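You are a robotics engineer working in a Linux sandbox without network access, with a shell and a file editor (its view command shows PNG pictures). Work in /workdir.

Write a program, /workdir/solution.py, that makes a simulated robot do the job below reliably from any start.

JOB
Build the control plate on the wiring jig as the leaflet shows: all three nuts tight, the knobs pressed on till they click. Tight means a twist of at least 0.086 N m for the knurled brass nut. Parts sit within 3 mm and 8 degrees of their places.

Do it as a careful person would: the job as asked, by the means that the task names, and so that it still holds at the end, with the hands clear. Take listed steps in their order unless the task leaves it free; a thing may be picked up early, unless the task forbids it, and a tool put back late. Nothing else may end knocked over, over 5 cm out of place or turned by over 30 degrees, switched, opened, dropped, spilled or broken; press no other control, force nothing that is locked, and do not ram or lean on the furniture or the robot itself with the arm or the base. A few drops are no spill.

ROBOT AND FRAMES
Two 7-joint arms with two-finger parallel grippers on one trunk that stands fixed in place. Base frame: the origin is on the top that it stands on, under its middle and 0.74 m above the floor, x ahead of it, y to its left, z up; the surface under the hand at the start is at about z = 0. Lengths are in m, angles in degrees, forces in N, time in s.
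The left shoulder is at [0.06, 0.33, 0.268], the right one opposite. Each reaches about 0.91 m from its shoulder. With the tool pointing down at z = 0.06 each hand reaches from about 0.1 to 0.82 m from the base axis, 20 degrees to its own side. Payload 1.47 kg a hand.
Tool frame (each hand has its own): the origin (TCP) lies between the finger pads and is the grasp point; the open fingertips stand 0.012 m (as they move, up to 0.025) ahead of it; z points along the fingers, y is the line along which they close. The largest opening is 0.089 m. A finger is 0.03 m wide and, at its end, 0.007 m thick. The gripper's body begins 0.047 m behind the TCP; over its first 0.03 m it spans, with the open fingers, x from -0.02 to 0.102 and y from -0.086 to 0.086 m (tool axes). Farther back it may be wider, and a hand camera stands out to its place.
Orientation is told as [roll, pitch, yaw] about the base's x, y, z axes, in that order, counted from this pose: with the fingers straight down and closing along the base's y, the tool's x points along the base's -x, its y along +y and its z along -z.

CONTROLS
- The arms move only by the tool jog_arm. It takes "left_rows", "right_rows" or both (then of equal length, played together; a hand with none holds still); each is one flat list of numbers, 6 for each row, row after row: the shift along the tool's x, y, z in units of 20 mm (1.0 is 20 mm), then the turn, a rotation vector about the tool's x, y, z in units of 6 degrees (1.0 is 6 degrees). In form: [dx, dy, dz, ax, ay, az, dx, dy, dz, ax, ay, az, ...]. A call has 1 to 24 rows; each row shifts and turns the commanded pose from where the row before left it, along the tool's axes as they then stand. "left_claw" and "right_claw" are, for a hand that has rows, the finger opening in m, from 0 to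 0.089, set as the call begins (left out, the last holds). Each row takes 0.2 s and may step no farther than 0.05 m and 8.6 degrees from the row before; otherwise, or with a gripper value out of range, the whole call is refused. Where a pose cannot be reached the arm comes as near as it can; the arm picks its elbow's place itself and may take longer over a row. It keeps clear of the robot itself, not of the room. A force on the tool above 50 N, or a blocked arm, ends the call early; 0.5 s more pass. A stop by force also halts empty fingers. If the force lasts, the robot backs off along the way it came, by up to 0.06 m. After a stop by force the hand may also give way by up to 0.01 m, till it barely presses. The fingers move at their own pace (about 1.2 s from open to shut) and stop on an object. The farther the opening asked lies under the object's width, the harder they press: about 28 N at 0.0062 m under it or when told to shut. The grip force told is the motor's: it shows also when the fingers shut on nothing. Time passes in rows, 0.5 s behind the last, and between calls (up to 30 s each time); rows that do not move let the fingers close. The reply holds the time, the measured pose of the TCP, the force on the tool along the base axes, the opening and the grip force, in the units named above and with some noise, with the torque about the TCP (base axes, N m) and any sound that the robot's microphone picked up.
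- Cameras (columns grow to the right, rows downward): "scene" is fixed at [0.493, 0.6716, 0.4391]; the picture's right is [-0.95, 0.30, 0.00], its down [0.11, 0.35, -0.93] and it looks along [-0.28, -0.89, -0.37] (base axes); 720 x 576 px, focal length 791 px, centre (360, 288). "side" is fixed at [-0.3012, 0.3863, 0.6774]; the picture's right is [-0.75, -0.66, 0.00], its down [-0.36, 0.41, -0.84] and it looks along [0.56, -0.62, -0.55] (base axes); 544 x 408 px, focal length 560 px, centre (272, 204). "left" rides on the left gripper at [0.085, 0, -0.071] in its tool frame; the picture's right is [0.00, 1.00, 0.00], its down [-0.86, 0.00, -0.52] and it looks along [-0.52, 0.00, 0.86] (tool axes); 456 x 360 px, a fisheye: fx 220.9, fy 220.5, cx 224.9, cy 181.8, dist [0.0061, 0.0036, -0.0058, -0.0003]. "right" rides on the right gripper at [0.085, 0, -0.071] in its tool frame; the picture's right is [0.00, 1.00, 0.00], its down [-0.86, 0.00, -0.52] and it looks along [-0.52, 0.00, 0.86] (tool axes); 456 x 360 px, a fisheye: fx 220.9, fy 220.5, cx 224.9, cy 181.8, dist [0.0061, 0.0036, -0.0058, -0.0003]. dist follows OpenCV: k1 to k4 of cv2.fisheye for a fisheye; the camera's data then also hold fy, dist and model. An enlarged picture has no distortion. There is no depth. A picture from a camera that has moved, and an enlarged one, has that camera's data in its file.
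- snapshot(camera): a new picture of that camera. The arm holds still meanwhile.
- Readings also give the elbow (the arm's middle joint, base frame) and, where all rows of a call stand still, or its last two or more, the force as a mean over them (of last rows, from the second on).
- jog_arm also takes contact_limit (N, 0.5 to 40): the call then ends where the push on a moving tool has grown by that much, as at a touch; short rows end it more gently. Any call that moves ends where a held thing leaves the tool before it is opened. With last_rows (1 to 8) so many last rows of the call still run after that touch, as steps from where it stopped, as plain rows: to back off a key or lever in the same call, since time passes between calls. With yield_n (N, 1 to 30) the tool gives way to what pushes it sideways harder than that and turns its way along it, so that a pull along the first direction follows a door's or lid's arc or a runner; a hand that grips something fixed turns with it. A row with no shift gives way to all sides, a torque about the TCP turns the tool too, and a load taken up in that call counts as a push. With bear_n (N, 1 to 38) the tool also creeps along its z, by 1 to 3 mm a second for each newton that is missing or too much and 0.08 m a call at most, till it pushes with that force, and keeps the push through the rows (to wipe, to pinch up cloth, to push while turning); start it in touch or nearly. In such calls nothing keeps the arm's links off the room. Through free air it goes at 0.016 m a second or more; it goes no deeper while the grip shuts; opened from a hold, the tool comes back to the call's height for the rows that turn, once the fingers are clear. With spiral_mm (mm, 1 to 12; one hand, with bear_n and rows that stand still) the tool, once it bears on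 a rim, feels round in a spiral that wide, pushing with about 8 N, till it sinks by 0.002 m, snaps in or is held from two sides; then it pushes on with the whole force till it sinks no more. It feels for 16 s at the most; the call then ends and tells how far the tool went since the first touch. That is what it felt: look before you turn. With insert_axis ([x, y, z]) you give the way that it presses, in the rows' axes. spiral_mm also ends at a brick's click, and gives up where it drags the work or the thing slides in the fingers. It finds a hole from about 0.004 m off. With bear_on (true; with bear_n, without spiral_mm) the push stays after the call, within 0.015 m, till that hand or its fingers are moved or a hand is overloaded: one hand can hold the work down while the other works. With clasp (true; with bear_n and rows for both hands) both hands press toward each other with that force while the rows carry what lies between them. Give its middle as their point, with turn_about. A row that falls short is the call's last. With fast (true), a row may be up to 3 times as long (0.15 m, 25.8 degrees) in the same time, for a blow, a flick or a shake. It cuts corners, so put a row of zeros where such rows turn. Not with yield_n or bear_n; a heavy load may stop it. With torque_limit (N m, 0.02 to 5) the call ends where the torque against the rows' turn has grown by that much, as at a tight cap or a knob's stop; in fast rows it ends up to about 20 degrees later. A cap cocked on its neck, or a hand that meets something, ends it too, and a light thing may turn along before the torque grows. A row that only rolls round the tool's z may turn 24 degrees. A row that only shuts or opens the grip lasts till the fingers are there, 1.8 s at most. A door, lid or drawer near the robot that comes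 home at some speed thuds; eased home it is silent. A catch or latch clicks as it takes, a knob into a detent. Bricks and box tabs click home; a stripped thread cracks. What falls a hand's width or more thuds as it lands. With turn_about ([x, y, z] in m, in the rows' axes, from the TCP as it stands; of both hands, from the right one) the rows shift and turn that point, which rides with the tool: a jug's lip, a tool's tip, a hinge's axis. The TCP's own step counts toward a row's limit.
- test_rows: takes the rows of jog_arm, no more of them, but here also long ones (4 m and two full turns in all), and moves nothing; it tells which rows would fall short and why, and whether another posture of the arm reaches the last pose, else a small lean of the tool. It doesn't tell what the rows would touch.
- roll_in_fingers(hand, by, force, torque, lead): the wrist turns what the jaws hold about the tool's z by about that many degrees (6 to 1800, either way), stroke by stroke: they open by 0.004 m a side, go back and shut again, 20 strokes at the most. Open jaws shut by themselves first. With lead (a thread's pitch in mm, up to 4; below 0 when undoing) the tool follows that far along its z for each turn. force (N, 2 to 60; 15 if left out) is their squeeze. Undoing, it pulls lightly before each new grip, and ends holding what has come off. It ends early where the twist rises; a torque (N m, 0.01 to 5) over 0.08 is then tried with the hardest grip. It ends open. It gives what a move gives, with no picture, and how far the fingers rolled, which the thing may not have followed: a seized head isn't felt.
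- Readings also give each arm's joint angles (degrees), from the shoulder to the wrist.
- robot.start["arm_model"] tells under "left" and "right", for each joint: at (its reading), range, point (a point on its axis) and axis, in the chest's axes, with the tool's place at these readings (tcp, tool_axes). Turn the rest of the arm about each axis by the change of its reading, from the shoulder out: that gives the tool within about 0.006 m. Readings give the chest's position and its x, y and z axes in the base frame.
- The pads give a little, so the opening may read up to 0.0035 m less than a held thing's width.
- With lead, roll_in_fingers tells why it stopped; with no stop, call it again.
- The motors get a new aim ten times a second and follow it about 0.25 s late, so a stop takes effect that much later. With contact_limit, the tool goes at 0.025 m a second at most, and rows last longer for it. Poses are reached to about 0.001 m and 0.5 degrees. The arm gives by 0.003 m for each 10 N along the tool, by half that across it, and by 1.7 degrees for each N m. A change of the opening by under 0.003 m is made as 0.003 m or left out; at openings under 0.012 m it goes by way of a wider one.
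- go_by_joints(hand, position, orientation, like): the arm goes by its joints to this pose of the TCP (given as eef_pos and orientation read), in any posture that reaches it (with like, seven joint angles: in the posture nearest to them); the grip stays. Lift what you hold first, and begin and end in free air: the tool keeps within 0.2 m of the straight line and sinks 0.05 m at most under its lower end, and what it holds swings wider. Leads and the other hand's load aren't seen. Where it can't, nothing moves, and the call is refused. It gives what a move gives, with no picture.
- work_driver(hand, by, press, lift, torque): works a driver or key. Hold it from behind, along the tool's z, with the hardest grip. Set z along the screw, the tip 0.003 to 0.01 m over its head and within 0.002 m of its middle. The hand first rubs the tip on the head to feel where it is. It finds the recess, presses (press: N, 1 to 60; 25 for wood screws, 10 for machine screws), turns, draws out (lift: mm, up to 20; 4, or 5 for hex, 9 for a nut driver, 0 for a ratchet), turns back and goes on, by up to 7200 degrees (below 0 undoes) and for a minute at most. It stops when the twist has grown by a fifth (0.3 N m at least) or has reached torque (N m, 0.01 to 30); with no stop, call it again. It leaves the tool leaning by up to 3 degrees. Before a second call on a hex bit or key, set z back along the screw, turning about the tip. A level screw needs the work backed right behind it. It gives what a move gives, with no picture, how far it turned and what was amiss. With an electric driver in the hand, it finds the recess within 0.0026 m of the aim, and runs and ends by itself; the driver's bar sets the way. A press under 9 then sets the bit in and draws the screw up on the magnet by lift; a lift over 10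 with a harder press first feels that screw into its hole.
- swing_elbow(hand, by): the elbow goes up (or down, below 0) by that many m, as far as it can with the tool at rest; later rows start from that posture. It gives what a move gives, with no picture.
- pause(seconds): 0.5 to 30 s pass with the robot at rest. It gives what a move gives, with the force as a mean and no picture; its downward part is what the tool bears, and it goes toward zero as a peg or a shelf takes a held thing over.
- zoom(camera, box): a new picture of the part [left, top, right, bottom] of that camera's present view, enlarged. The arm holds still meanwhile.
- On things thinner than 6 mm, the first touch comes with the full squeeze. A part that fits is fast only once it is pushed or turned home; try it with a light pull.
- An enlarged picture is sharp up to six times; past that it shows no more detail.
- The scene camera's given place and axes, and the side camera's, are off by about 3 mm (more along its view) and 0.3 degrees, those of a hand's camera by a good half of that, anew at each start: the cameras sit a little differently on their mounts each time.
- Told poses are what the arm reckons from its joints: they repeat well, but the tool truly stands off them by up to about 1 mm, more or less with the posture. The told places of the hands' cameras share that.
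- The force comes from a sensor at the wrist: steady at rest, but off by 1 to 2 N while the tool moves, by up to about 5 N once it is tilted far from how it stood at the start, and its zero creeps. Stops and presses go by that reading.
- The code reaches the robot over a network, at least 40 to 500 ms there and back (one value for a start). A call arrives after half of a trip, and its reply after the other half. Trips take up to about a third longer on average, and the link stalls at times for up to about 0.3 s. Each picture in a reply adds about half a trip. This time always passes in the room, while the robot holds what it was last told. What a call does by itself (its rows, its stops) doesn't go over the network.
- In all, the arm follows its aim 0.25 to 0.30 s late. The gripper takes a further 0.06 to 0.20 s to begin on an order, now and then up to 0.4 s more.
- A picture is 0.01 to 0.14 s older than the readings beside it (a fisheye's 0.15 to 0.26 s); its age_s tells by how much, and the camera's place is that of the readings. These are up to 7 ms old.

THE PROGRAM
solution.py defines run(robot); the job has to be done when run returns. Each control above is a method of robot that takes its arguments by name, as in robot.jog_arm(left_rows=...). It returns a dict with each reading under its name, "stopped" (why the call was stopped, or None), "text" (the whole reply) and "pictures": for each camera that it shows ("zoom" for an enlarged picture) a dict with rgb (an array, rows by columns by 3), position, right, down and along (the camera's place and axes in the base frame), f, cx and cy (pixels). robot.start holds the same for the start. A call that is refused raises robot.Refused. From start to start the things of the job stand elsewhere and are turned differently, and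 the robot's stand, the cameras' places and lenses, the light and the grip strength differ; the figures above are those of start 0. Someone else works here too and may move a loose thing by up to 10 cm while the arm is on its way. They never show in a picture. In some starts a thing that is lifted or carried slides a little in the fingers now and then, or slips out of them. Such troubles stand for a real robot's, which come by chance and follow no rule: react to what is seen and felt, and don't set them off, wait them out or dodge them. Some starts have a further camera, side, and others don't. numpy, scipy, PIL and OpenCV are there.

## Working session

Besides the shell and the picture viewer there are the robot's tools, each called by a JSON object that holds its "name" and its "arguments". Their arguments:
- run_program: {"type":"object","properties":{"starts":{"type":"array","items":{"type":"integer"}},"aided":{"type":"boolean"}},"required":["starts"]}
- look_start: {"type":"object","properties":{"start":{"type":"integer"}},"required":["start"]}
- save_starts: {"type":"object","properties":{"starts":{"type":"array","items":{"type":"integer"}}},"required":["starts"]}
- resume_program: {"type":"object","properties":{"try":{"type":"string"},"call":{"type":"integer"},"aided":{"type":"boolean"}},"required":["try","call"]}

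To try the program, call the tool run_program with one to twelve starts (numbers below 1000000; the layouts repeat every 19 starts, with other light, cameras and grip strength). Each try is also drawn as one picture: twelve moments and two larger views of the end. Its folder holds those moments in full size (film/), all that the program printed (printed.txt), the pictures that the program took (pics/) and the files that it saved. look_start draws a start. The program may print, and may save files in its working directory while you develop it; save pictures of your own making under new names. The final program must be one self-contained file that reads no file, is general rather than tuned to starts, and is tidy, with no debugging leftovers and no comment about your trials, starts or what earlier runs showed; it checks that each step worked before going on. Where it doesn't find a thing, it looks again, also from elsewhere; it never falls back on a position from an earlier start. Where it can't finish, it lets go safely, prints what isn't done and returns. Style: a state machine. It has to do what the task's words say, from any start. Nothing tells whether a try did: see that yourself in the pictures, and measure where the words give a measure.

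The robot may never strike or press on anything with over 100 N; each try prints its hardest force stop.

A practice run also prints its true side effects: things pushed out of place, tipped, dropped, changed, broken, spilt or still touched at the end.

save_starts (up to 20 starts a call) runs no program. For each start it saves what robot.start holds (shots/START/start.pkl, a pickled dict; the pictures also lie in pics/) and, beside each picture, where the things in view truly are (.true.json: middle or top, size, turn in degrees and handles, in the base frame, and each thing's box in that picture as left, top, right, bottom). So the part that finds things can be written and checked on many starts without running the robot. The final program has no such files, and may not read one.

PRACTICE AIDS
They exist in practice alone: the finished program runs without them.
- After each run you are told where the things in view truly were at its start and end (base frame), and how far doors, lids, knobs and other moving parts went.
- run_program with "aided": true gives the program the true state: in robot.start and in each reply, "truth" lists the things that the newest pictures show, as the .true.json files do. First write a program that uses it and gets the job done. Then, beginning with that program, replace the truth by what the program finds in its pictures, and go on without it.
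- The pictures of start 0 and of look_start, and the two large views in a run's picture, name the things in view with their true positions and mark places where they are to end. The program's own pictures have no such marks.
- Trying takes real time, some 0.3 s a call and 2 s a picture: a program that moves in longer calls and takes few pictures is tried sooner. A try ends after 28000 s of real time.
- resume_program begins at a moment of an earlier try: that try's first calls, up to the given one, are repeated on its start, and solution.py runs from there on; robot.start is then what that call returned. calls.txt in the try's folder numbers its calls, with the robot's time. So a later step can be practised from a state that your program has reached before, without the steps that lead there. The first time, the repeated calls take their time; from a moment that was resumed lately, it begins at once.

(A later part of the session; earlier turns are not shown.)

```bash
cd /workdir; cat src/40_survey.py src/50_bench.py
```

```text
# ------------------------------------------------------------------ the survey of the table

MAP_ORIGIN, MAP_SIZE = np.array([-60.0, -540.0]), (680, 900)       # maps have a pixel per mm, rows along x
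UNSEEN = (-2.0, 0.0, 0.0)       # the tint of places that no picture shows
TILE = 125.0                    # half the side of the patch of table that one survey picture is for


def map_point(row, column, z):
    return at_height(MAP_ORIGIN + [row, column], z)


class Survey:
    """Pictures of the whole table from above, and what they show."""

    def __init__(self, tiles):
        self.tiles = tiles          # pairs of a patch's middle and its picture

    def patches(self, z):
        """Each picture redrawn from straight above for things at this height, with its window in the map."""
        for middle, picture in self.tiles:
            low = np.maximum(np.round(middle[:2] - TILE - MAP_ORIGIN), 0).astype(int)
            high = np.minimum(low + 2 * int(TILE), MAP_SIZE)
            x, y = np.meshgrid(*[np.arange(low[k], high[k]) + MAP_ORIGIN[k] for k in (0, 1)], indexing="ij")
            pixels = picture.project(np.stack([x, y, np.full_like(x, z)], -1))
            shown = ((pixels > 2) & (pixels < picture.size - 3)).all(-1)
            smooth = cv2.GaussianBlur(picture.rgb.astype(np.float32), (0, 0), 0.5 * picture.pixels_per_mm(middle))
            logs = np.log(picture.sample(smooth, np.clip(pixels, 0, picture.size - 1)) + 10)
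            yield picture, np.s_[low[0]:high[0], low[1]:high[1]], logs, shown

    def tints(self, z):
        """Like patches, but giving how much brighter, redder and yellower than the table each place is."""
        patches = [(picture, window, logs @ np.float32([[1, 1, 0], [0, -1, 1], [0, 0, -1]]), shown)
                   for picture, window, logs, shown in self.patches(z)]
        table = np.median(np.concatenate([tint[shown][::20] for _, _, tint, shown in patches]), axis=0)
        for picture, window, tint, shown in patches:
            wood = shown & (abs(tint - table)[..., 1:] < 0.07).all(-1)
            yield picture, window, tint - (np.median(tint[wood], axis=0) if wood.mean() > 0.1 else table), shown

    def tint_map(self, z):
        whole = np.full(MAP_SIZE + (3,), UNSEEN, np.float32)
        for _, window, tint, shown in self.tints(z):
            whole[window][shown] = tint[shown]
        return cv2.blur(whole, (3, 3))

    def flat_shape(self, shape, z, yaws):
        """The place where a level shape, with its origin at this height, fits best, and its score."""
        points, tangents = shape.outline(1e4 * UP)
        maps = np.zeros((8,) + MAP_SIZE, np.float32)
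        for _, window, logs, shown in self.patches(z + points[:, 2].mean()):
            found = direction_maps(cv2.Sobel(logs, -1, 0, 1) / 8, cv2.Sobel(logs, -1, 1, 0) / 8, 3) * shown
            maps[(slice(None),) + window] = np.maximum(maps[(slice(None),) + window], found)
        maps = np.pad(maps[:, ::2, ::2], ((0, 0), (60, 60), (60, 60)))
        rows, columns = MAP_SIZE[0] // 2, MAP_SIZE[1] // 2
        best, best_score = None, -1.0
        for yaw in yaws:
            R = turn("z", yaw)
            normals = np.cross(tangents @ R.T, UP)
            scores = np.zeros((rows, columns), np.float32)
            for (i, j, _), k in zip(np.round(points @ R.T / 2).astype(int) + 60, direction_of(normals)):
                scores += maps[k, i:i + rows, j:j + columns]
            if scores.max() / len(points) > best_score:
                row, column = np.unravel_index(scores.argmax(), scores.shape)
                best, best_score = Body(shape, map_point(2 * row, 2 * column, z), R), scores.max() / len(points)
        return fit([picture for _, picture in self.tiles], best, [2, 2, 0, 0, 0, 2], reach=2.5), float(best_score)

    def spots(self, kind):
        """Places whose colour stands out as this kind's does."""
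        weights, inner, outer, least, z = SPOT_LOOKS[kind]
        spots = []
        for picture, window, tint, shown in self.tints(z):
            look = np.pad(tint @ np.float32(weights), outer, mode="edge")
            rings = []
            for radius in (inner, outer):
                offsets = np.round(ring(radius, 0, count=16)[:, :2]).astype(int) + outer
                rings.append(np.sort([look[i:i + shown.shape[0], j:j + shown.shape[1]] for i, j in offsets], axis=0))
            strength = cv2.GaussianBlur(rings[0][3:10].mean(0) - rings[1][7:13].mean(0), (0, 0), 1.5)
            spots += self.peaks(strength * shown / least, picture, window, z)
        return self.strongest(spots)

    def oddities(self):
        """Places where something small stands out from its surroundings, whatever its colour."""
        spots = []
        for picture, window, logs, shown in self.patches(8):
            levels = np.uint8(np.clip(60 * logs - 100, 0, 255))
            odd = cv2.absdiff(levels, cv2.medianBlur(levels, 41)).max(2)
            spots += self.peaks(cv2.GaussianBlur(np.float32(np.minimum(odd, 20)), (0, 0), 5) * shown / 4, picture, window, 8)
        return self.strongest(spots)

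    @staticmethod
    def peaks(strength, picture, window, z):
        """The peaks over 1 in a patch's map: each one's strength, its point, and the picture."""
        found = np.argwhere((strength > 1) & (strength == cv2.dilate(strength, np.ones((15, 15), np.uint8))))
        return [(float(strength[row, column]), map_point(row + window[0].start, column + window[1].start, z), picture)
                for row, column in found if 8 < min(row, column, strength.shape[0] - row, strength.shape[1] - column)]

    @staticmethod
    def strongest(spots):
        kept = []
        for spot in sorted(spots, key=lambda spot: -spot[0]):
            if all(apart(spot[1], other[1]) > 14 for other in kept):
                kept.append(spot)
        return kept

    @staticmethod
    def blobs(mask, least_area):
        """The points, in mm, of each large patch of the mask."""
        mask = cv2.morphologyEx(mask.astype(np.uint8), cv2.MORPH_OPEN, np.ones((4, 4), np.uint8))
        count, labels, sizes, _ = cv2.connectedComponentsWithStats(mask)
        return [np.float32(np.argwhere(labels == k) + MAP_ORIGIN)
                for k in range(1, count) if sizes[k, cv2.CC_STAT_AREA] > least_area]

    def boards(self):
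        """The brown boards that lie on the table."""
        boards, tint = [], self.tint_map(BOARD_TOP - 3)
        for points in self.blobs((tint[..., 1] > 0.05) & (tint[..., 1] + tint[..., 2] > 0.17), 3500):
            middle, size, angle = cv2.minAreaRect(points)
            half = np.array(size) / 2 - 1
            boards.append(Body(Shape(boxes=[(np.r_[-half, 0], np.r_[half, BOARD_TOP])]),
                               at_height(middle, 0), turn("z", angle)))
        return boards

    def leaflets(self):
        """The leaflets that stand at the far side, each as a slab that leans back from its foot."""
        tint = self.tint_map(0)
        paper = (tint[..., 1] + tint[..., 2] < -0.12) & (tint[..., 0] > -0.8)
        paper[:, :int(-470 - MAP_ORIGIN[1])] = False
        leaflets = []
        for points in self.blobs(paper, 800):
            if points[:, 0].max() < 560 or np.ptp(points[:, 1]) < 25:
                continue
            front = points[np.unique(points[:, 1], return_index=True)[1]].astype(float)
            apart_by = len(front) // 3
            slope = np.median((front[apart_by:, 0] - front[:-apart_by, 0]) / apart_by)
            off = front[:, 0] - slope * front[:, 1]
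            foot = front[abs(off - np.median(off)) < 3]
            if len(foot) > 10:
                half = apart(foot[0], foot[-1]) / 2 + 10
                leaflets.append(Body(Shape(boxes=[([0, -half, -200], [150, half, 305])]),
                                     at_height((foot[0] + foot[-1]) / 2, 0),
                                     turn("z", -np.degrees(np.arctan(slope))) @ turn("y", 25)))
        return [one for one in leaflets if all(other.distance(one.p) > 0 for other in leaflets if other is not one)]

    def room(self):
        """A map of how far each place is from anything that is not bare table."""
        tint = self.tint_map(0)
        bare = (tint[..., 0] > -0.6) & (abs(tint[..., 1]) < 0.09) & (abs(tint[..., 2]) < 0.12)
        bare = cv2.morphologyEx(bare.astype(np.uint8), cv2.MORPH_CLOSE, np.ones((3, 3), np.uint8))
        return cv2.distanceTransform(np.pad(bare, 1), cv2.DIST_L2, 5)[1:-1, 1:-1]


# For each kind: the blend of tints that marks it, a radius on it and one around it, the least
# contrast between the two, and the height at which it is looked for.
SPOT_LOOKS = {"pot": ([0, -0.5, -1], 6, 20, 0.12, 12.0),
              "nut": ([0, -1, 1], 6, 12, 0.15, 24.0),
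              "knob": ([-1, 0, 0], 5, 17, 0.5, 12.0)}


# ------------------------------------------------------------------ what lies on the table

@dataclass(frozen=True)
class Kind:
    shape: Shape
    middle: float               # the height on its axis of the middle of its bulk
    grip_z: float               # the height on its axis at which it is held
    width: float                # between the jaws
    extent: tuple               # a box that takes in the part: half sides, bottom and top
    seats: tuple                # the heights at which its bottom may be, once it is on the jig
    count: int


KINDS = {"pot": Kind(POT, 7.0, 18.6, 9.0, (22, 14, 0, SHAFT_TOP), (POCKET_FLOOR,), 3),
         "plate": Kind(PLATE, PLATE_THICK / 2, PLATE_THICK / 2, 34.0, (20, 86, 0, PLATE_THICK), (PLATE_DOWN,), 1),
         "nut": Kind(NUT, 3.0, 3.0, 16.4, (12, 12, 0, 18), (NUT_DOWN, 32, NUT_LANDED), 3),
         "knob": Kind(KNOB, 9.0, 9.0, 18.7, (13, 13, 0, KNOB_HEIGHT), (KNOB_DOWN, KNOB_LANDED), 3)}

# What the hands keep off unseen: the wall, the part of the table that isn't surveyed, and the robot's own stands.
WALL = Body(Shape(boxes=[([-900, -900, -900], [2000, -545, 2000])]), np.zeros(3))
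BEYOND = Body(Shape(boxes=[([150, 300, 0], [2000, 2000, 60]), ([450, 250, 0], [2000, 2000, 300])]), np.zeros(3))
STANDS = [Body(Shape(cylinders=[(68, 0, 20), (60, 20, 330)]), at_height(shoulder, 0)) for shoulder in SHOULDER.values()]
STANDS.append(Body(Shape(cylinders=[(58, 0, 130)]), np.array([-10.0, 0.0, 0.0])))


@dataclass(eq=False)
class Thing:
    """A loose part."""
    kind: str
    body: Body
    floor: float                # the height of what it stands on
    score: float = 1.0          # how well its outline fitted the picture
    regrips: int = 0            # how often it has been put down and taken anew

    @property
    def middle(self):
        return self.body.point([0, 0, KINDS[self.kind].middle])

    @property
    def posture(self):
        return "upright" if self.body.lean < 45 else "lying" if self.body.lean < 135 else "inverted"


def resting_poses(kind):
    """The ways a part can rest, in groups of one height: shape, height of its middle, rotations."""
    lying, on_shaft = [[turn("yz", (lean, yaw)) for yaw in range(0, 360, 15)] for lean in (90, 113)]
    if kind == "knob":
        return [(KNOB, 9.0, [np.eye(3)]), (KNOB, 9.0, [turn("x", 180)]), (KNOB, KNOB_RADIUS, lying)]
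    if kind == "pot":
        return [(POT_BODY, 7.0, [np.eye(3)]), (POT_BODY, 12.1, lying), (POT_BODY, 13.0, on_shaft)]
    if kind == "nut":
        return [(NUT, NUT_HEIGHT / 2, [np.eye(3)]), (NUT, 8.1, lying)]
    return [(PLATE, PLATE_THICK / 2, [np.eye(3)])]


def comes_to_rest(kind, body, floor):
    """How a part will stand when it is let go like this."""
    axis = body.R[:, 2]
    lean = 90 * round(body.lean / 90)
    R = turn("z", bearing(axis) if lean == 90 else body.yaw) @ turn("y", lean)
    height = min(resting_poses(kind), key=lambda group: abs(abs(group[2][0][2, 2]) - abs(R[2, 2])))[1]
    middle = KINDS[kind].middle
    return Body(body.shape, at_height(body.point([0, 0, middle]), floor + height) - middle * R[:, 2], R)


def top_as_before(nut, before):
    """A nut looks alike from both sides: which is its top follows from how it lay before."""
    top = before.body.R[:, 2]
    if before.posture == "lying" and nut.posture != "lying":
        top = -np.sign((nut.middle - before.middle) @ top) * UP
    return nut.body if nut.body.R[:, 2] @ top >= 0 else upside_down(nut.body)


def upside_down(nut):
    return Body(NUT, nut.point([0, 0, NUT_HEIGHT]), nut.R @ turn("x", 180))


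def find_in_hand(picture, expected, kind):
    """The held part as the picture shows it, and its support; it may have slid between the pads.

    One picture tells little of a small part's distance, so that is taken to hang as low as it was gripped.
    """
    axes, middle, guesses = picture.tool_axes, expected.point([0, 0, kind.grip_z]), []
    for along, tilt in product(np.arange(-12, 12.1, 0.75), range(-24, 25, 4)):
        spin = swivel(np.radians(tilt) * axes[:, 1])
        guesses.append(Body(expected.shape, middle + along * axes[:, 0] + spin @ (expected.p - middle), spin @ expected.R))
    found, _ = picture.search(guesses, 0, 1.5)
    if kind.shape is POT:
        found, _ = picture.search([found.turned(yaw) for yaw in range(-44, 45, 2)], 1, 0.5)
    doubt = {PLATE: [2, 1, 2, 1, 3, 2], POT: [2, 1, 0, 1, 3, 4]}.get(kind.shape, [2, 1, 0, 1, 3, 0])
    bodies = [fit([picture], body, doubt, axes=axes) for body in (expected, found)]
    scores = [picture.support(body) for body in bodies]
    best = int(scores[1] > scores[0] + 0.05)
    return bodies[best], scores[best]


class Bench:
    """What is known of the table and of the work on the jig."""

    def __init__(self):
        self.jig = self.rest = self.room = None
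        self.boards, self.leaflets, self.pegs, self.loose = [], [], [], []
        self.spoilt, self.sought = [], []       # grasps that have failed, and parts that were looked for in vain
        self.fitted = {kind: {} for kind in KINDS}      # for each kind, the bodies by pocket

    def pocket(self, slot, z):
        return at_height(self.jig.point([0, PITCH * slot, 0]), z + self.jig.p[2] - JIG_TOP)

    def place(self, kind, slot):
        return Body(KINDS[kind].shape, self.pocket(slot, KINDS[kind].seats[0]), self.jig.R)

    def due(self):
        """The kind of part that is to be fitted next, or None."""
        return next((name for name, kind in KINDS.items() if len(self.fitted[name]) < kind.count), None)

    def doubtful(self):
        """The places on the jig at which a mishap may have changed something."""
        kind = self.due()
        places = [(kind, slot) for slot in SLOTS[:KINDS[kind].count] if slot not in self.fitted[kind]] if kind else []
        return [("pot", slot) for slot in self.fitted["pot"] if kind in ("pot", "plate")] + places

    def candidates(self, kind):
        """The loose parts of this kind that were seen best, or what is in the plate's way."""
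        parts = sorted((thing for thing in self.loose if thing.kind == kind), key=lambda thing: -thing.score)
        parts = parts[:KINDS[kind].count - len(self.fitted[kind])]
        if kind == "plate" and parts:
            riders = [thing for thing in self.loose if thing.floor == parts[0].floor + PLATE_THICK]
            return riders or parts
        return parts

    def built(self):
        return [body for bodies in self.fitted.values() for body in bodies.values()]

    def obstacles(self, but=None):
        fixed = [self.jig, WALL, BEYOND] + STANDS + self.boards + self.leaflets + self.pegs + self.built()
        return fixed + [self.rest] * (self.rest is not None) + [thing.body for thing in self.loose if thing is not but]

    def floors(self, kind, picture, point, middle):
        """The heights on which a part, whose middle is this high and is seen at this point, may stand."""
        plates = [thing.body for thing in self.loose if thing.kind == "plate"] + list(self.fitted["plate"].values())
        tops = [(BOARD_TOP, board) for board in self.boards] + [(JIG_TOP, self.jig)]
        tops += [(plate.p[2] + PLATE_THICK, plate) for plate in plates]
        floors, buried = [], False
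        for top, support in tops:
            if support.distance(at_height(picture.along_ray(point, top + middle), top - 1)) < 2:
                floors.append(top)
            buried |= support.distance(at_height(picture.along_ray(point, middle), top - 1)) == 0
        if kind == "nut" and BOARD_TOP in floors:
            floors.append(NUT_ON_PEG)
        if kind == "pot" and JIG_TOP in floors:
            floors += [POCKET_FLOOR, 17.5]
        return floors + [0.0] * (not buried or not floors)

    def recognise(self, kind, picture, point, radius):
        """The part of this kind that fits the picture best near this point, in any resting pose."""
        best, others = None, [self.jig] + self.boards
        step = max(0.6, 1.6 / picture.pixels_per_mm(point))
        for shape, middle, rotations in resting_poses(kind):
            for floor in self.floors(kind, picture, point, middle):
                centre = picture.along_ray(point, floor + middle)
                bodies = [Body(shape, centre - KINDS[kind].middle * R[:, 2], R) for R in rotations]
                body, _ = picture.search(bodies, radius, step, others)
                upright_pot = kind == "pot" and len(rotations) == 1
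                if upright_pot:
                    bodies = [Body(POT, body.p, turn("z", yaw)) for yaw in range(0, 360, 8)]
                    body, _ = picture.search(bodies, step, step, others)
                body = fit([picture], body, [2, 2, 0, 0, 0, 8 * (upright_pot or len(rotations) > 1)], others=others)
                thing = Thing(kind, body, floor, picture.support(body, others) - 0.08 * (body.lean > 135))
                if min(other.distance(thing.middle) for other in others) < 2.5 and floor not in (POCKET_FLOOR, 17.5):
                    thing.score = 0.0
                if best is None or thing.score > best.score:
                    best = thing
        return best

    def recognise_plate(self, picture, thing):
        """The plate near where it was thought to be; off its rest it may lie at any height and aslant."""
        others, was = [other.body for other in self.loose if other is not thing], thing.body
        body, _ = picture.search([was.turned(yaw) for yaw in range(-4, 5)], 8, 1, others)
        body = fit([picture], body, [2, 2, 0.3, 0, 0, 2], others=others)
        if thing.floor == REST_TOP and picture.support(body, others) > 0.7:
            return Thing("plate", body, REST_TOP, picture.support(body, others))
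        guesses = [Body(PLATE, picture.along_ray(was.p, z), turn("z", was.yaw) @ turn("xy", (pitch, roll)))
                   for z, pitch, roll in product(range(0, 50, 4), range(-15, 16, 3), range(-30, 31, 15))]
        body = fit([picture], picture.search(guesses, 5, 1.5, others)[0], [3, 3, 5, 8, 8, 3], reach=3, others=others)
        return Thing("plate", body, 0.0, picture.support(body, others))

    def look_again(self, thing, arm):
        """Corrects what is known of a loose part by a close picture; tells whether it is still there."""
        if thing.kind == "plate":
            picture = arm.look(thing.body.point(1.15 * corners(*KINDS["plate"].extent)))
            seen = self.recognise_plate(picture, thing)
        else:
            picture = arm.look_at(thing.middle, 14 + max(KINDS[thing.kind].extent[:2]))
            seen = self.recognise(thing.kind, picture, thing.middle, 12)
        log(f"look {thing.kind} {seen.posture} {seen.middle} moved {seen.middle - thing.middle} yaw {seen.body.yaw:.0f} floor {seen.floor} s{seen.score:.2f}") #D
        show(picture, "look", seen.body) #D
        if seen.score < 0.55:
            return False
        thing.body = top_as_before(seen, thing) if thing.kind == "nut" else seen.body
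        thing.floor, thing.score = seen.floor, seen.score
        return True

    def find_stem(self, shape, slot, picture, others):
        """Where the threaded stem of a fitted pot stands."""
        stem, _ = picture.search([Body(shape, self.pocket(slot, POCKET_FLOOR))], 5, 0.5, others)
        stem = fit([picture], stem, [1, 1, 0.1, 0, 0, 0], reach=1, others=others)
        log(f"stem {stem.p - self.pocket(slot, POCKET_FLOOR)} s{picture.support(stem, others):.2f}") #D
        show(picture, "stem", stem, others=others) #D
        if picture.support(stem, others) < 0.55:
            raise Trouble("the pot's stem is not in sight")
        return stem

    def find_seated(self, kind, slot, picture):
        """The part of this kind that the picture shows at its place on the jig, or None."""
        place = self.place(kind, slot)
        if kind == "nut":
            body, score = self.find_threaded_nut(slot, picture)
        else:
            others = {"pot": [self.jig], "plate": [body for body in self.built() if body.shape is not PLATE]}.get(kind, [])
            body, _ = picture.search([place.turned(yaw) for yaw in (range(-6, 7) if kind == "plate" else [0])], 5, 0.5, others)
            doubt = {"pot": [1, 1, 0.2, 2, 2, 4], "plate": [1, 1, 0.2, 1, 1, 2], "knob": [1, 1, 0.2, 0, 0, 0]}[kind]
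            body = fit([picture], body, doubt, reach=1, others=others)
            score = picture.support(body, others)
            if kind == "pot":
                score = min(score, 0.15 + picture.support(replace(body, shape=SHAFT)))
        log(f"seated? {kind} {slot} off {body.p - place.p} lean {body.lean:.1f} yaw {wrap(body.yaw - place.yaw):.1f} s{score:.2f}") #D
        show(picture, "seat", body) #D
        return body if score > 0.58 and body.lean < 4 and apart(body.p, place.p) < 5 else None

    def find_threaded_nut(self, slot, picture):
        """A nut around this pocket's stem, and its support; the shaft's end tells how high it sits."""
        stem = Body(SHAFT, self.pocket(slot, POCKET_FLOOR))
        nuts = [Body(NUT, self.pocket(slot, z)) for z in KINDS["nut"].seats]
        nut, _ = picture.search(nuts, 5, 0.5, [stem])
        nut = fit([picture], nut, [1, 1, 0, 0, 0, 0], reach=1, others=[replace(stem, p=at_height(nut.p, stem.p[2]))])
        top = nut.point([0, 0, NUT_HEIGHT])
        stems = [replace(stem, p=at_height(picture.along_ray(top, z + NUT_HEIGHT), stem.p[2])) for z in np.arange(27, 39, 0.25)]
        scores = [picture.support(stem) for stem in stems]
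        best = int(np.argmax(scores))
        nut = Body(NUT, at_height(stems[best].p, 27 + 0.25 * best))
        log(f"   shaft s{scores[best]:.2f}") #D
        return nut, min(picture.support(nut, [stems[best]]) + 0.1, scores[best] + 0.15)

    def take_in(self, survey):
        """Replaces what was known of the loose things by what the survey shows."""
        self.loose, self.boards, self.room = [], survey.boards(), survey.room()
        plate = None if self.fitted["plate"] else self.find_plate(survey)
        if plate is not None:
            self.loose.append(plate)
            if plate.floor == REST_TOP and (self.rest is None or plate.score > 0.85):
                self.rest = replace(plate.body, shape=REST)
        self.leaflets = survey.leaflets()
        for kind in ("knob", "pot", "nut"):
            for strength, point, picture in survey.spots(kind)[:16]:
                if not self.explains(picture, point):
                    self.note(self.recognise(kind, picture, point, 7), min(strength, 1.6) / 1.6)
        if self.due() == "nut":     # a nut that mirrors the light may be as pale as the table
            for _, point, picture in survey.oddities():
                if not self.explains(picture, point):
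                    nut = self.recognise("nut", picture, point, 7)
                    self.note(nut, 0.55 * (nut.posture == "upright"))
        self.pegs = [peg for peg in self.pegs if any(board.distance(peg.p) == 0 for board in self.boards)]
        self.pegs += [Body(PEG, at_height(thing.body.p, 1)) for thing in self.loose
                      if thing.kind == "nut" and thing.floor > 10 and self.jig.distance(at_height(thing.body.p, 5)) > 0]

    def note(self, thing, credit):
        """Adds a part that is likely enough; less so where such a one has been looked for in vain."""
        thing.score *= credit
        if thing.score > 0.33:
            thing.score *= 0.6 ** sum(old.kind == thing.kind and apart(old.middle, thing.middle) < 10 for old in self.sought)
            self.loose.append(thing)

    def find_plate(self, survey):
        best = None
        for floor in (REST_TOP, 0.0, 30.0):
            body, score = survey.flat_shape(PLATE, floor, range(-90, 90, 3))
            if score > (0.45 if best is None else best.score + 0.03):
                best = Thing("plate", body, floor, score)
            if score > 0.85:
                break
        return best

    def explains(self, picture, point):
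        """Whether something known already lies where the picture shows this point."""
        ray = np.array([picture.along_ray(point, z) for z in range(2, 58, 4)])
        small = [thing.body for thing in self.loose if thing.kind != "plate"]
        small += [body for body in self.built() if body.shape is not PLATE]
        return (any(body.distance(ray).min() < 1 for body in small) or point[1] < -520
                or any(body.shape.hides(body.own(ray[2:3]), body.own(picture.eye))[0] for body in self.leaflets + STANDS))

    def free_spots(self, but, radius):
        """Places on the bare table with this much room around them, the handiest first."""
        spots = np.array([[x, y, 3.0] for x in range(160, 460, 20) for y in range(-320, 200, 20)])
        rows, columns = np.round(spots[:, :2] - MAP_ORIGIN).astype(int).T
        room = np.min([self.room[rows, columns]] + [body.distance(spots) for body in self.obstacles(but)], axis=0)
        reach = np.hypot(*(spots - SHOULDER["left"])[:, :2].T)
        cost = abs(reach - 430) / 8 - np.minimum(room, radius + 45)
        chosen = []
        for k in np.argsort(cost):
            if room[k] > radius and 260 < reach[k] < 640 and all(apart(spots[k], other) > 55 for other in chosen):
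                chosen.append(at_height(spots[k], 0))
        return chosen
```

```bash
cd /workdir; cat src/60_plan.py
```

```text
# ------------------------------------------------------------------ planning grasps and ways

TRAVEL_HEIGHT = 108.0           # of the TCP: what it carries then clears the finished plate
HOVER = 42.0                    # how far above a grasp the hand takes its last look
LANDING = 22.0                  # from how far above the table a part is put down by feel
STROKE = 288.0                  # how far the wrist turns a nut at a time
FLIP_FROM, FLIP_TO = 60.0, -20.0        # tilts that tip a held part over; it settles the rest by itself


@lru_cache
def hand_points(opening):
    """Points on the outside of the fingers, the gripper, its camera and the wrist, in tool axes."""
    tip, points = tip_ahead(opening), []
    for side, up in product((-1, 1), (0, 5, 10, 16, 23, 32, 42)):
        inner, link = opening / 2, np.interp(up, [0, 25, 45], [7, 13, 20])
        points += [[x, side * (inner + y), tip - up] for x in (-15, -10, -5, 0, 5, 10, 15) for y in (0, 7)]
        points += [[x, side * (inner + link), tip - up] for x in (-8, 0, 8)]
    points += product((-27, 0, 27), (-68, -34, 0, 34, 68), (-42,))
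    points += product((-38, 0, 38), (-52, 0, 52), (-100, -150))
    points += product((-60,), (-20, 20), (-82, -128))
    points += product((66, 104), (-18, 18), (-56, -94))
    rings = [ring(radius, z, count=20)[:, :3] for radius, z in ((60, -170), (110, -200), (126, -247), (110, -295))]
    return np.concatenate([np.array(points, float)] + rings)


def clearance(poses, openings, obstacles):
    """For each pose, how far the hand stays from the obstacles."""
    openings = np.broadcast_to(np.ceil(openings), len(poses))
    points = np.array([pose.p + hand_points(opening) @ pose.R.T for pose, opening in zip(poses, openings)])
    return np.min([body.distance(points).min(1) for body in obstacles], axis=0)


def lowest_corner(pose, tip):
    return pose.p[2] + tip * pose.R[2, 2] - 15 * abs(pose.R[2, 0])


@dataclass
class Grasp:
    pose: Pose
    opening: float
    cost: float
    then_tilt: float            # the tilt at which the part is put down again, if it must be


def holds_for(thing):
    """The ways to hold a part: yaw, tilt, shift along the pads, the tilt to put it down with, and a cost."""
    around, slants, shifts = range(0, 360, 15), (12, -12, 22, -22, 34, 45), (0, 4, -4, 8, -8, 10, -10, 12, -12)
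    if thing.kind == "plate":
        return [(thing.body.yaw + side, 0, shift, 0, abs(shift) / 25) for side in (90, 270) for shift in range(-48, 49, 4)]
    if thing.posture == "upright":
        shifts = (0,) if thing.kind == "pot" else shifts
        lugs = {yaw: abs(wrap(yaw - thing.body.yaw - 180)) / 120 * (thing.kind == "pot") for yaw in around}
        return ([(yaw, 0, shift, 0, lugs[yaw] + abs(shift) / 4) for yaw in around for shift in shifts]
                + [(yaw, tilt, 0, tilt, 10 + abs(tilt) / 10) for yaw in around for tilt in slants])
    top = bearing(thing.body.R[:, 2])
    if thing.kind == "pot":
        shift = 11.5 + 8 * np.sin(np.radians(thing.body.lean - 90))       # the pads' sides keep off its face
        return [(top + 180, 0, -shift, FLIP_FROM, 0), (top, 0, shift, 0, 10)]
    if thing.posture == "inverted":
        holds = [(yaw, FLIP_FROM, 0, FLIP_TO, 0) for yaw in around]
    else:
        holds = [(top, tilt, 0, FLIP_TO, (FLIP_FROM - tilt) / 4) for tilt in (FLIP_FROM, 50)]
        holds += [(top + 180, 0, -10, FLIP_FROM, 4)]
    for yaw in top + np.array(around):
        skew = max(0, span(thing, yaw) - KINDS[thing.kind].width)
        holds += [(yaw, 0, shift, 0, 10 + skew + abs(shift) / 4) for shift in shifts]
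        holds += [(yaw, tilt, 0, tilt, 12 + skew + abs(tilt) / 10) for tilt in slants]
    return holds


def span(thing, yaw):
    """How wide a part is between jaws at this yaw."""
    kind = KINDS[thing.kind]
    if thing.posture != "lying" or thing.kind == "pot":
        return kind.width
    skew = np.radians(yaw - bearing(thing.body.R[:, 2]))
    return kind.width * abs(np.cos(skew)) + 2 * kind.middle * abs(np.sin(skew))


def grasp_pose(thing, yaw, tilt, shift):
    """Level pads overlap the part's middle; tilted ones hold it near their lower corner."""
    overlap = {"pot": 18.6 - POT_FACE, "plate": 2.6, "nut": 1.8, "knob": 4.5}[thing.kind]
    if tilt:
        shift, overlap = {"pot": (-10, 1.2), "nut": (-12.5, 2.0), "knob": (-8, 3.5)}[thing.kind]
        if thing.kind == "nut" and thing.posture == "lying":
            shift, overlap = -10, 3.0
        shift *= np.sign(tilt)
    if thing.kind == "plate":
        overlap += (abs(shift) + 17) * np.sin(np.radians(thing.body.lean))
    tip = tip_ahead(KINDS[thing.kind].width)
    pose = Pose.placing([shift, 0, tip - overlap], thing.body.point([0, 0, KINDS[thing.kind].grip_z]), yaw, tilt)
    ground = BOARD_TOP if thing.floor == NUT_ON_PEG else 0 if thing.floor == REST_TOP else thing.floor
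    return pose.shifted(max(0, ground + 1.2 - lowest_corner(pose, tip)) * UP)


def grasps_for(thing, arm, bench):
    """The grasps that keep the hand clear of other things, the best first."""
    holds = [(grasp_pose(thing, *hold[:3]), *hold[3:]) for hold in holds_for(thing)]
    holds = [hold for hold in holds if arm.may_reach(hold[0]) and not any(
        abs(wrap(hold[0].yaw - bad.yaw, 180)) < 25 and apart(hold[0].p, bad.p) < 6 for bad in bench.spoilt)]
    if thing.kind == "pot" and thing.posture == "upright":
        holds = [hold for hold in holds if hold[0].tilt or 25 < winding_at_jig(bench, hold[0].yaw - thing.body.yaw) < 335]
    if not holds:
        return []
    grasps, here, poses = [], arm.winding(arm.pose), [hold[0] for hold in holds]
    for play, penalty in ((10, 0), (5, 2)):
        openings = [span(thing, pose.yaw) + play for pose in poses]
        gaps = clearance(poses, openings, bench.obstacles(thing))
        for (pose, then_tilt, cost), opening, gap in zip(holds, openings, gaps):
            winding = arm.winding(pose)
            awkward = max(0, abs(winding - 180) - 110) / 40 + abs(winding - here) / 400
            if gap > 0.7:
                grasps.append(Grasp(pose, opening, cost + penalty + awkward + 1.5 * max(0, 5 - gap), then_tilt))
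    return sorted(grasps, key=lambda grasp: grasp.cost)


def winding_at_jig(bench, yaw_on_pot):
    """The left wrist's winding when a pot, held at this yaw from its lugs, is over the jig."""
    return (bench.jig.yaw + yaw_on_pot - bearing(bench.jig.p - SHOULDER["left"])) % 360


def rolling_yaw(bench):
    """The yaw from which the left wrist has room for a whole stroke on a nut."""
    return bearing(bench.jig.p - SHOULDER["left"]) + 180 + STROKE / 2


def hub_pose(arm, height, winding):
    """A pose over the middle of the table, from which the arm gets anywhere."""
    heading = -55 if arm.name == "left" else 42
    return Pose(at_height(arm.shoulder + 400 * level(heading), height), heading + np.clip(winding, 20, 340))


def aside(arm):
    return Pose(at_height(arm.shoulder + [300, 0, 0], 420), 90)


def park(arm):
    """Folds the arm upward over its own shoulder, out of the other one's way."""
    arm.move(aside(arm))
    arm.raise_elbow()
    arm.move(Pose(at_height(arm.shoulder + [70, 0, 0], 560), 90))


def survey_poses(from_elsewhere):
    """The middles of the table's patches, each with a pose from which the left camera sees it."""
    shift = np.array([15, -45, -30]) * from_elsewhere
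    strips = [(70, 205, 18), (270, 270, 12), (470, 345, 5)]       # the patch's x, the camera's x, the tilt
    for y in (190, -10, -210, -410):
        for x, eye_x, tilt in strips:
            eye = np.array([eye_x, np.clip(y, -110 if x > 400 else -150, 130), 400]) + shift
            yield np.array([x, y, 0.0]), Pose.placing(CAMERA_PLACE, eye, 0, tilt)
        strips.reverse()


def routes(arm, here, goal, lowest):
    """Ways over everything, each from above the one pose to above the other; the plainest first."""
    for height, detour in product((lowest, TRAVEL_HEIGHT + 70), (None, "turned", "upright")):
        ends = [pose.at_height(max(pose.p[2], height)) for pose in (here, goal)]
        hubs = [hub_pose(arm, pose.p[2], arm.winding(pose)) for pose in ends if detour]
        if detour == "turned":      # to and from the hub, the hand stays turned as it is at the ends
            hubs = [replace(hub_pose(arm, hub.p[2], arm.winding(hub) + wrap(pose.yaw - hub.yaw)), tilt=min(pose.tilt, 25))
                    for hub, pose in zip(hubs, ends)]
        yield [ends[0], *hubs, ends[1]]


def find_way(arm, bench, goal, *then, lowest=TRAVEL_HEIGHT):
    """Poses that lead over everything to the goal, from where the arm can go on as given; or None."""
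    here, obstacles = arm.pose, bench.obstacles()
    if abs(arm.winding(goal) - arm.winding(here)) < 20:
        if then and apart(here.p, goal.p) < 40:
            return [goal] if arm.reaches(goal, *then) else None
        if apart(here.p, goal.p) < 15 and abs(here.tilt - goal.tilt) < 2:
            return [goal]
    for way in routes(arm, here, goal, lowest):
        steps = [step for step in arm.path(way, 40, 20) if step.p[2] >= min(way[0].p[2], way[-1].p[2])]
        margin = min(10.0, 0.9 * clearance([way[0], way[-1]], 30, obstacles).min())
        if clearance(steps, 30, obstacles).min() > margin and arm.reaches(*way, goal, *then):
            return way + [goal]
    return None


def choose_grasp(thing, arm, bench):
    """The best grasp that the arm can reach, and the way to just above it; or two Nones."""
    failed = []
    for grasp in grasps_for(thing, arm, bench):
        pose = grasp.pose
        if not any(pose.tilt == other.tilt and abs(wrap(pose.yaw - other.yaw)) < 40 for other in failed):
            way = find_way(arm, bench, pose.shifted(HOVER * UP), pose)
            if way is not None:
                return grasp, way
            failed.append(pose)
    return None, None


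def placings(thing, held, tilt, arm, bench):
    """Poses that put a held part on a free place, each with the part as it then comes to rest."""
    kind = KINDS[thing.kind]
    if thing.kind == "plate":
        places = [(bench.rest.p, [bench.rest.yaw + 90, bench.rest.yaw + 270])]
    else:
        places = [(spot, range(0, 360, 30)) for spot in bench.free_spots(thing, np.hypot(*kind.extent[:2]) + 12)[:8]]
        if thing.floor == 0 and apart(thing.middle, arm.p) < 40:
            places.insert(0, (at_height(thing.middle, 0), [arm.pose.yaw]))
    for spot, yaws in places:
        for yaw in sorted(yaws, key=lambda yaw: abs(arm.winding(Pose(spot, yaw)) - 180)):
            pose = Pose.placing(held.point([0, 0, kind.middle]), spot, yaw, tilt)
            body = Body(held.shape, pose.p + pose.R @ held.p, pose.R @ held.R)
            pose = pose.shifted((spot[2] - body.lowest()) * UP)
            if arm.may_reach(pose) and clearance([pose], kind.width + 9, bench.obstacles())[0] > (0.5 if spot[2] else 6):
                yield pose, Thing(thing.kind, comes_to_rest(thing.kind, body, spot[2]), spot[2])


def choose_place(thing, held, tilt, arm, left, bench):
    """The way to just above a place where the left hand can take the held part well, and that place's height."""
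    second_best = []
    for pose, then in placings(thing, held, tilt, arm, bench):
        cost = grasp_cost(then, left, bench)
        way = find_way(arm, bench, pose.shifted(LANDING * UP), pose) if cost < 2 else None
        if way is not None:
            return way, then.floor
        if cost >= 2:
            second_best.append((cost, pose, then.floor))
    for _, pose, floor in sorted(second_best, key=lambda option: option[0]):
        way = find_way(arm, bench, pose.shifted(LANDING * UP), pose)
        if way is not None:
            return way, floor
    raise Trouble(f"there is no place to put the {thing.kind}")


def grasp_cost(thing, arm, bench):
    return min((grasp.cost for grasp in grasps_for(thing, arm, bench)), default=100)
```

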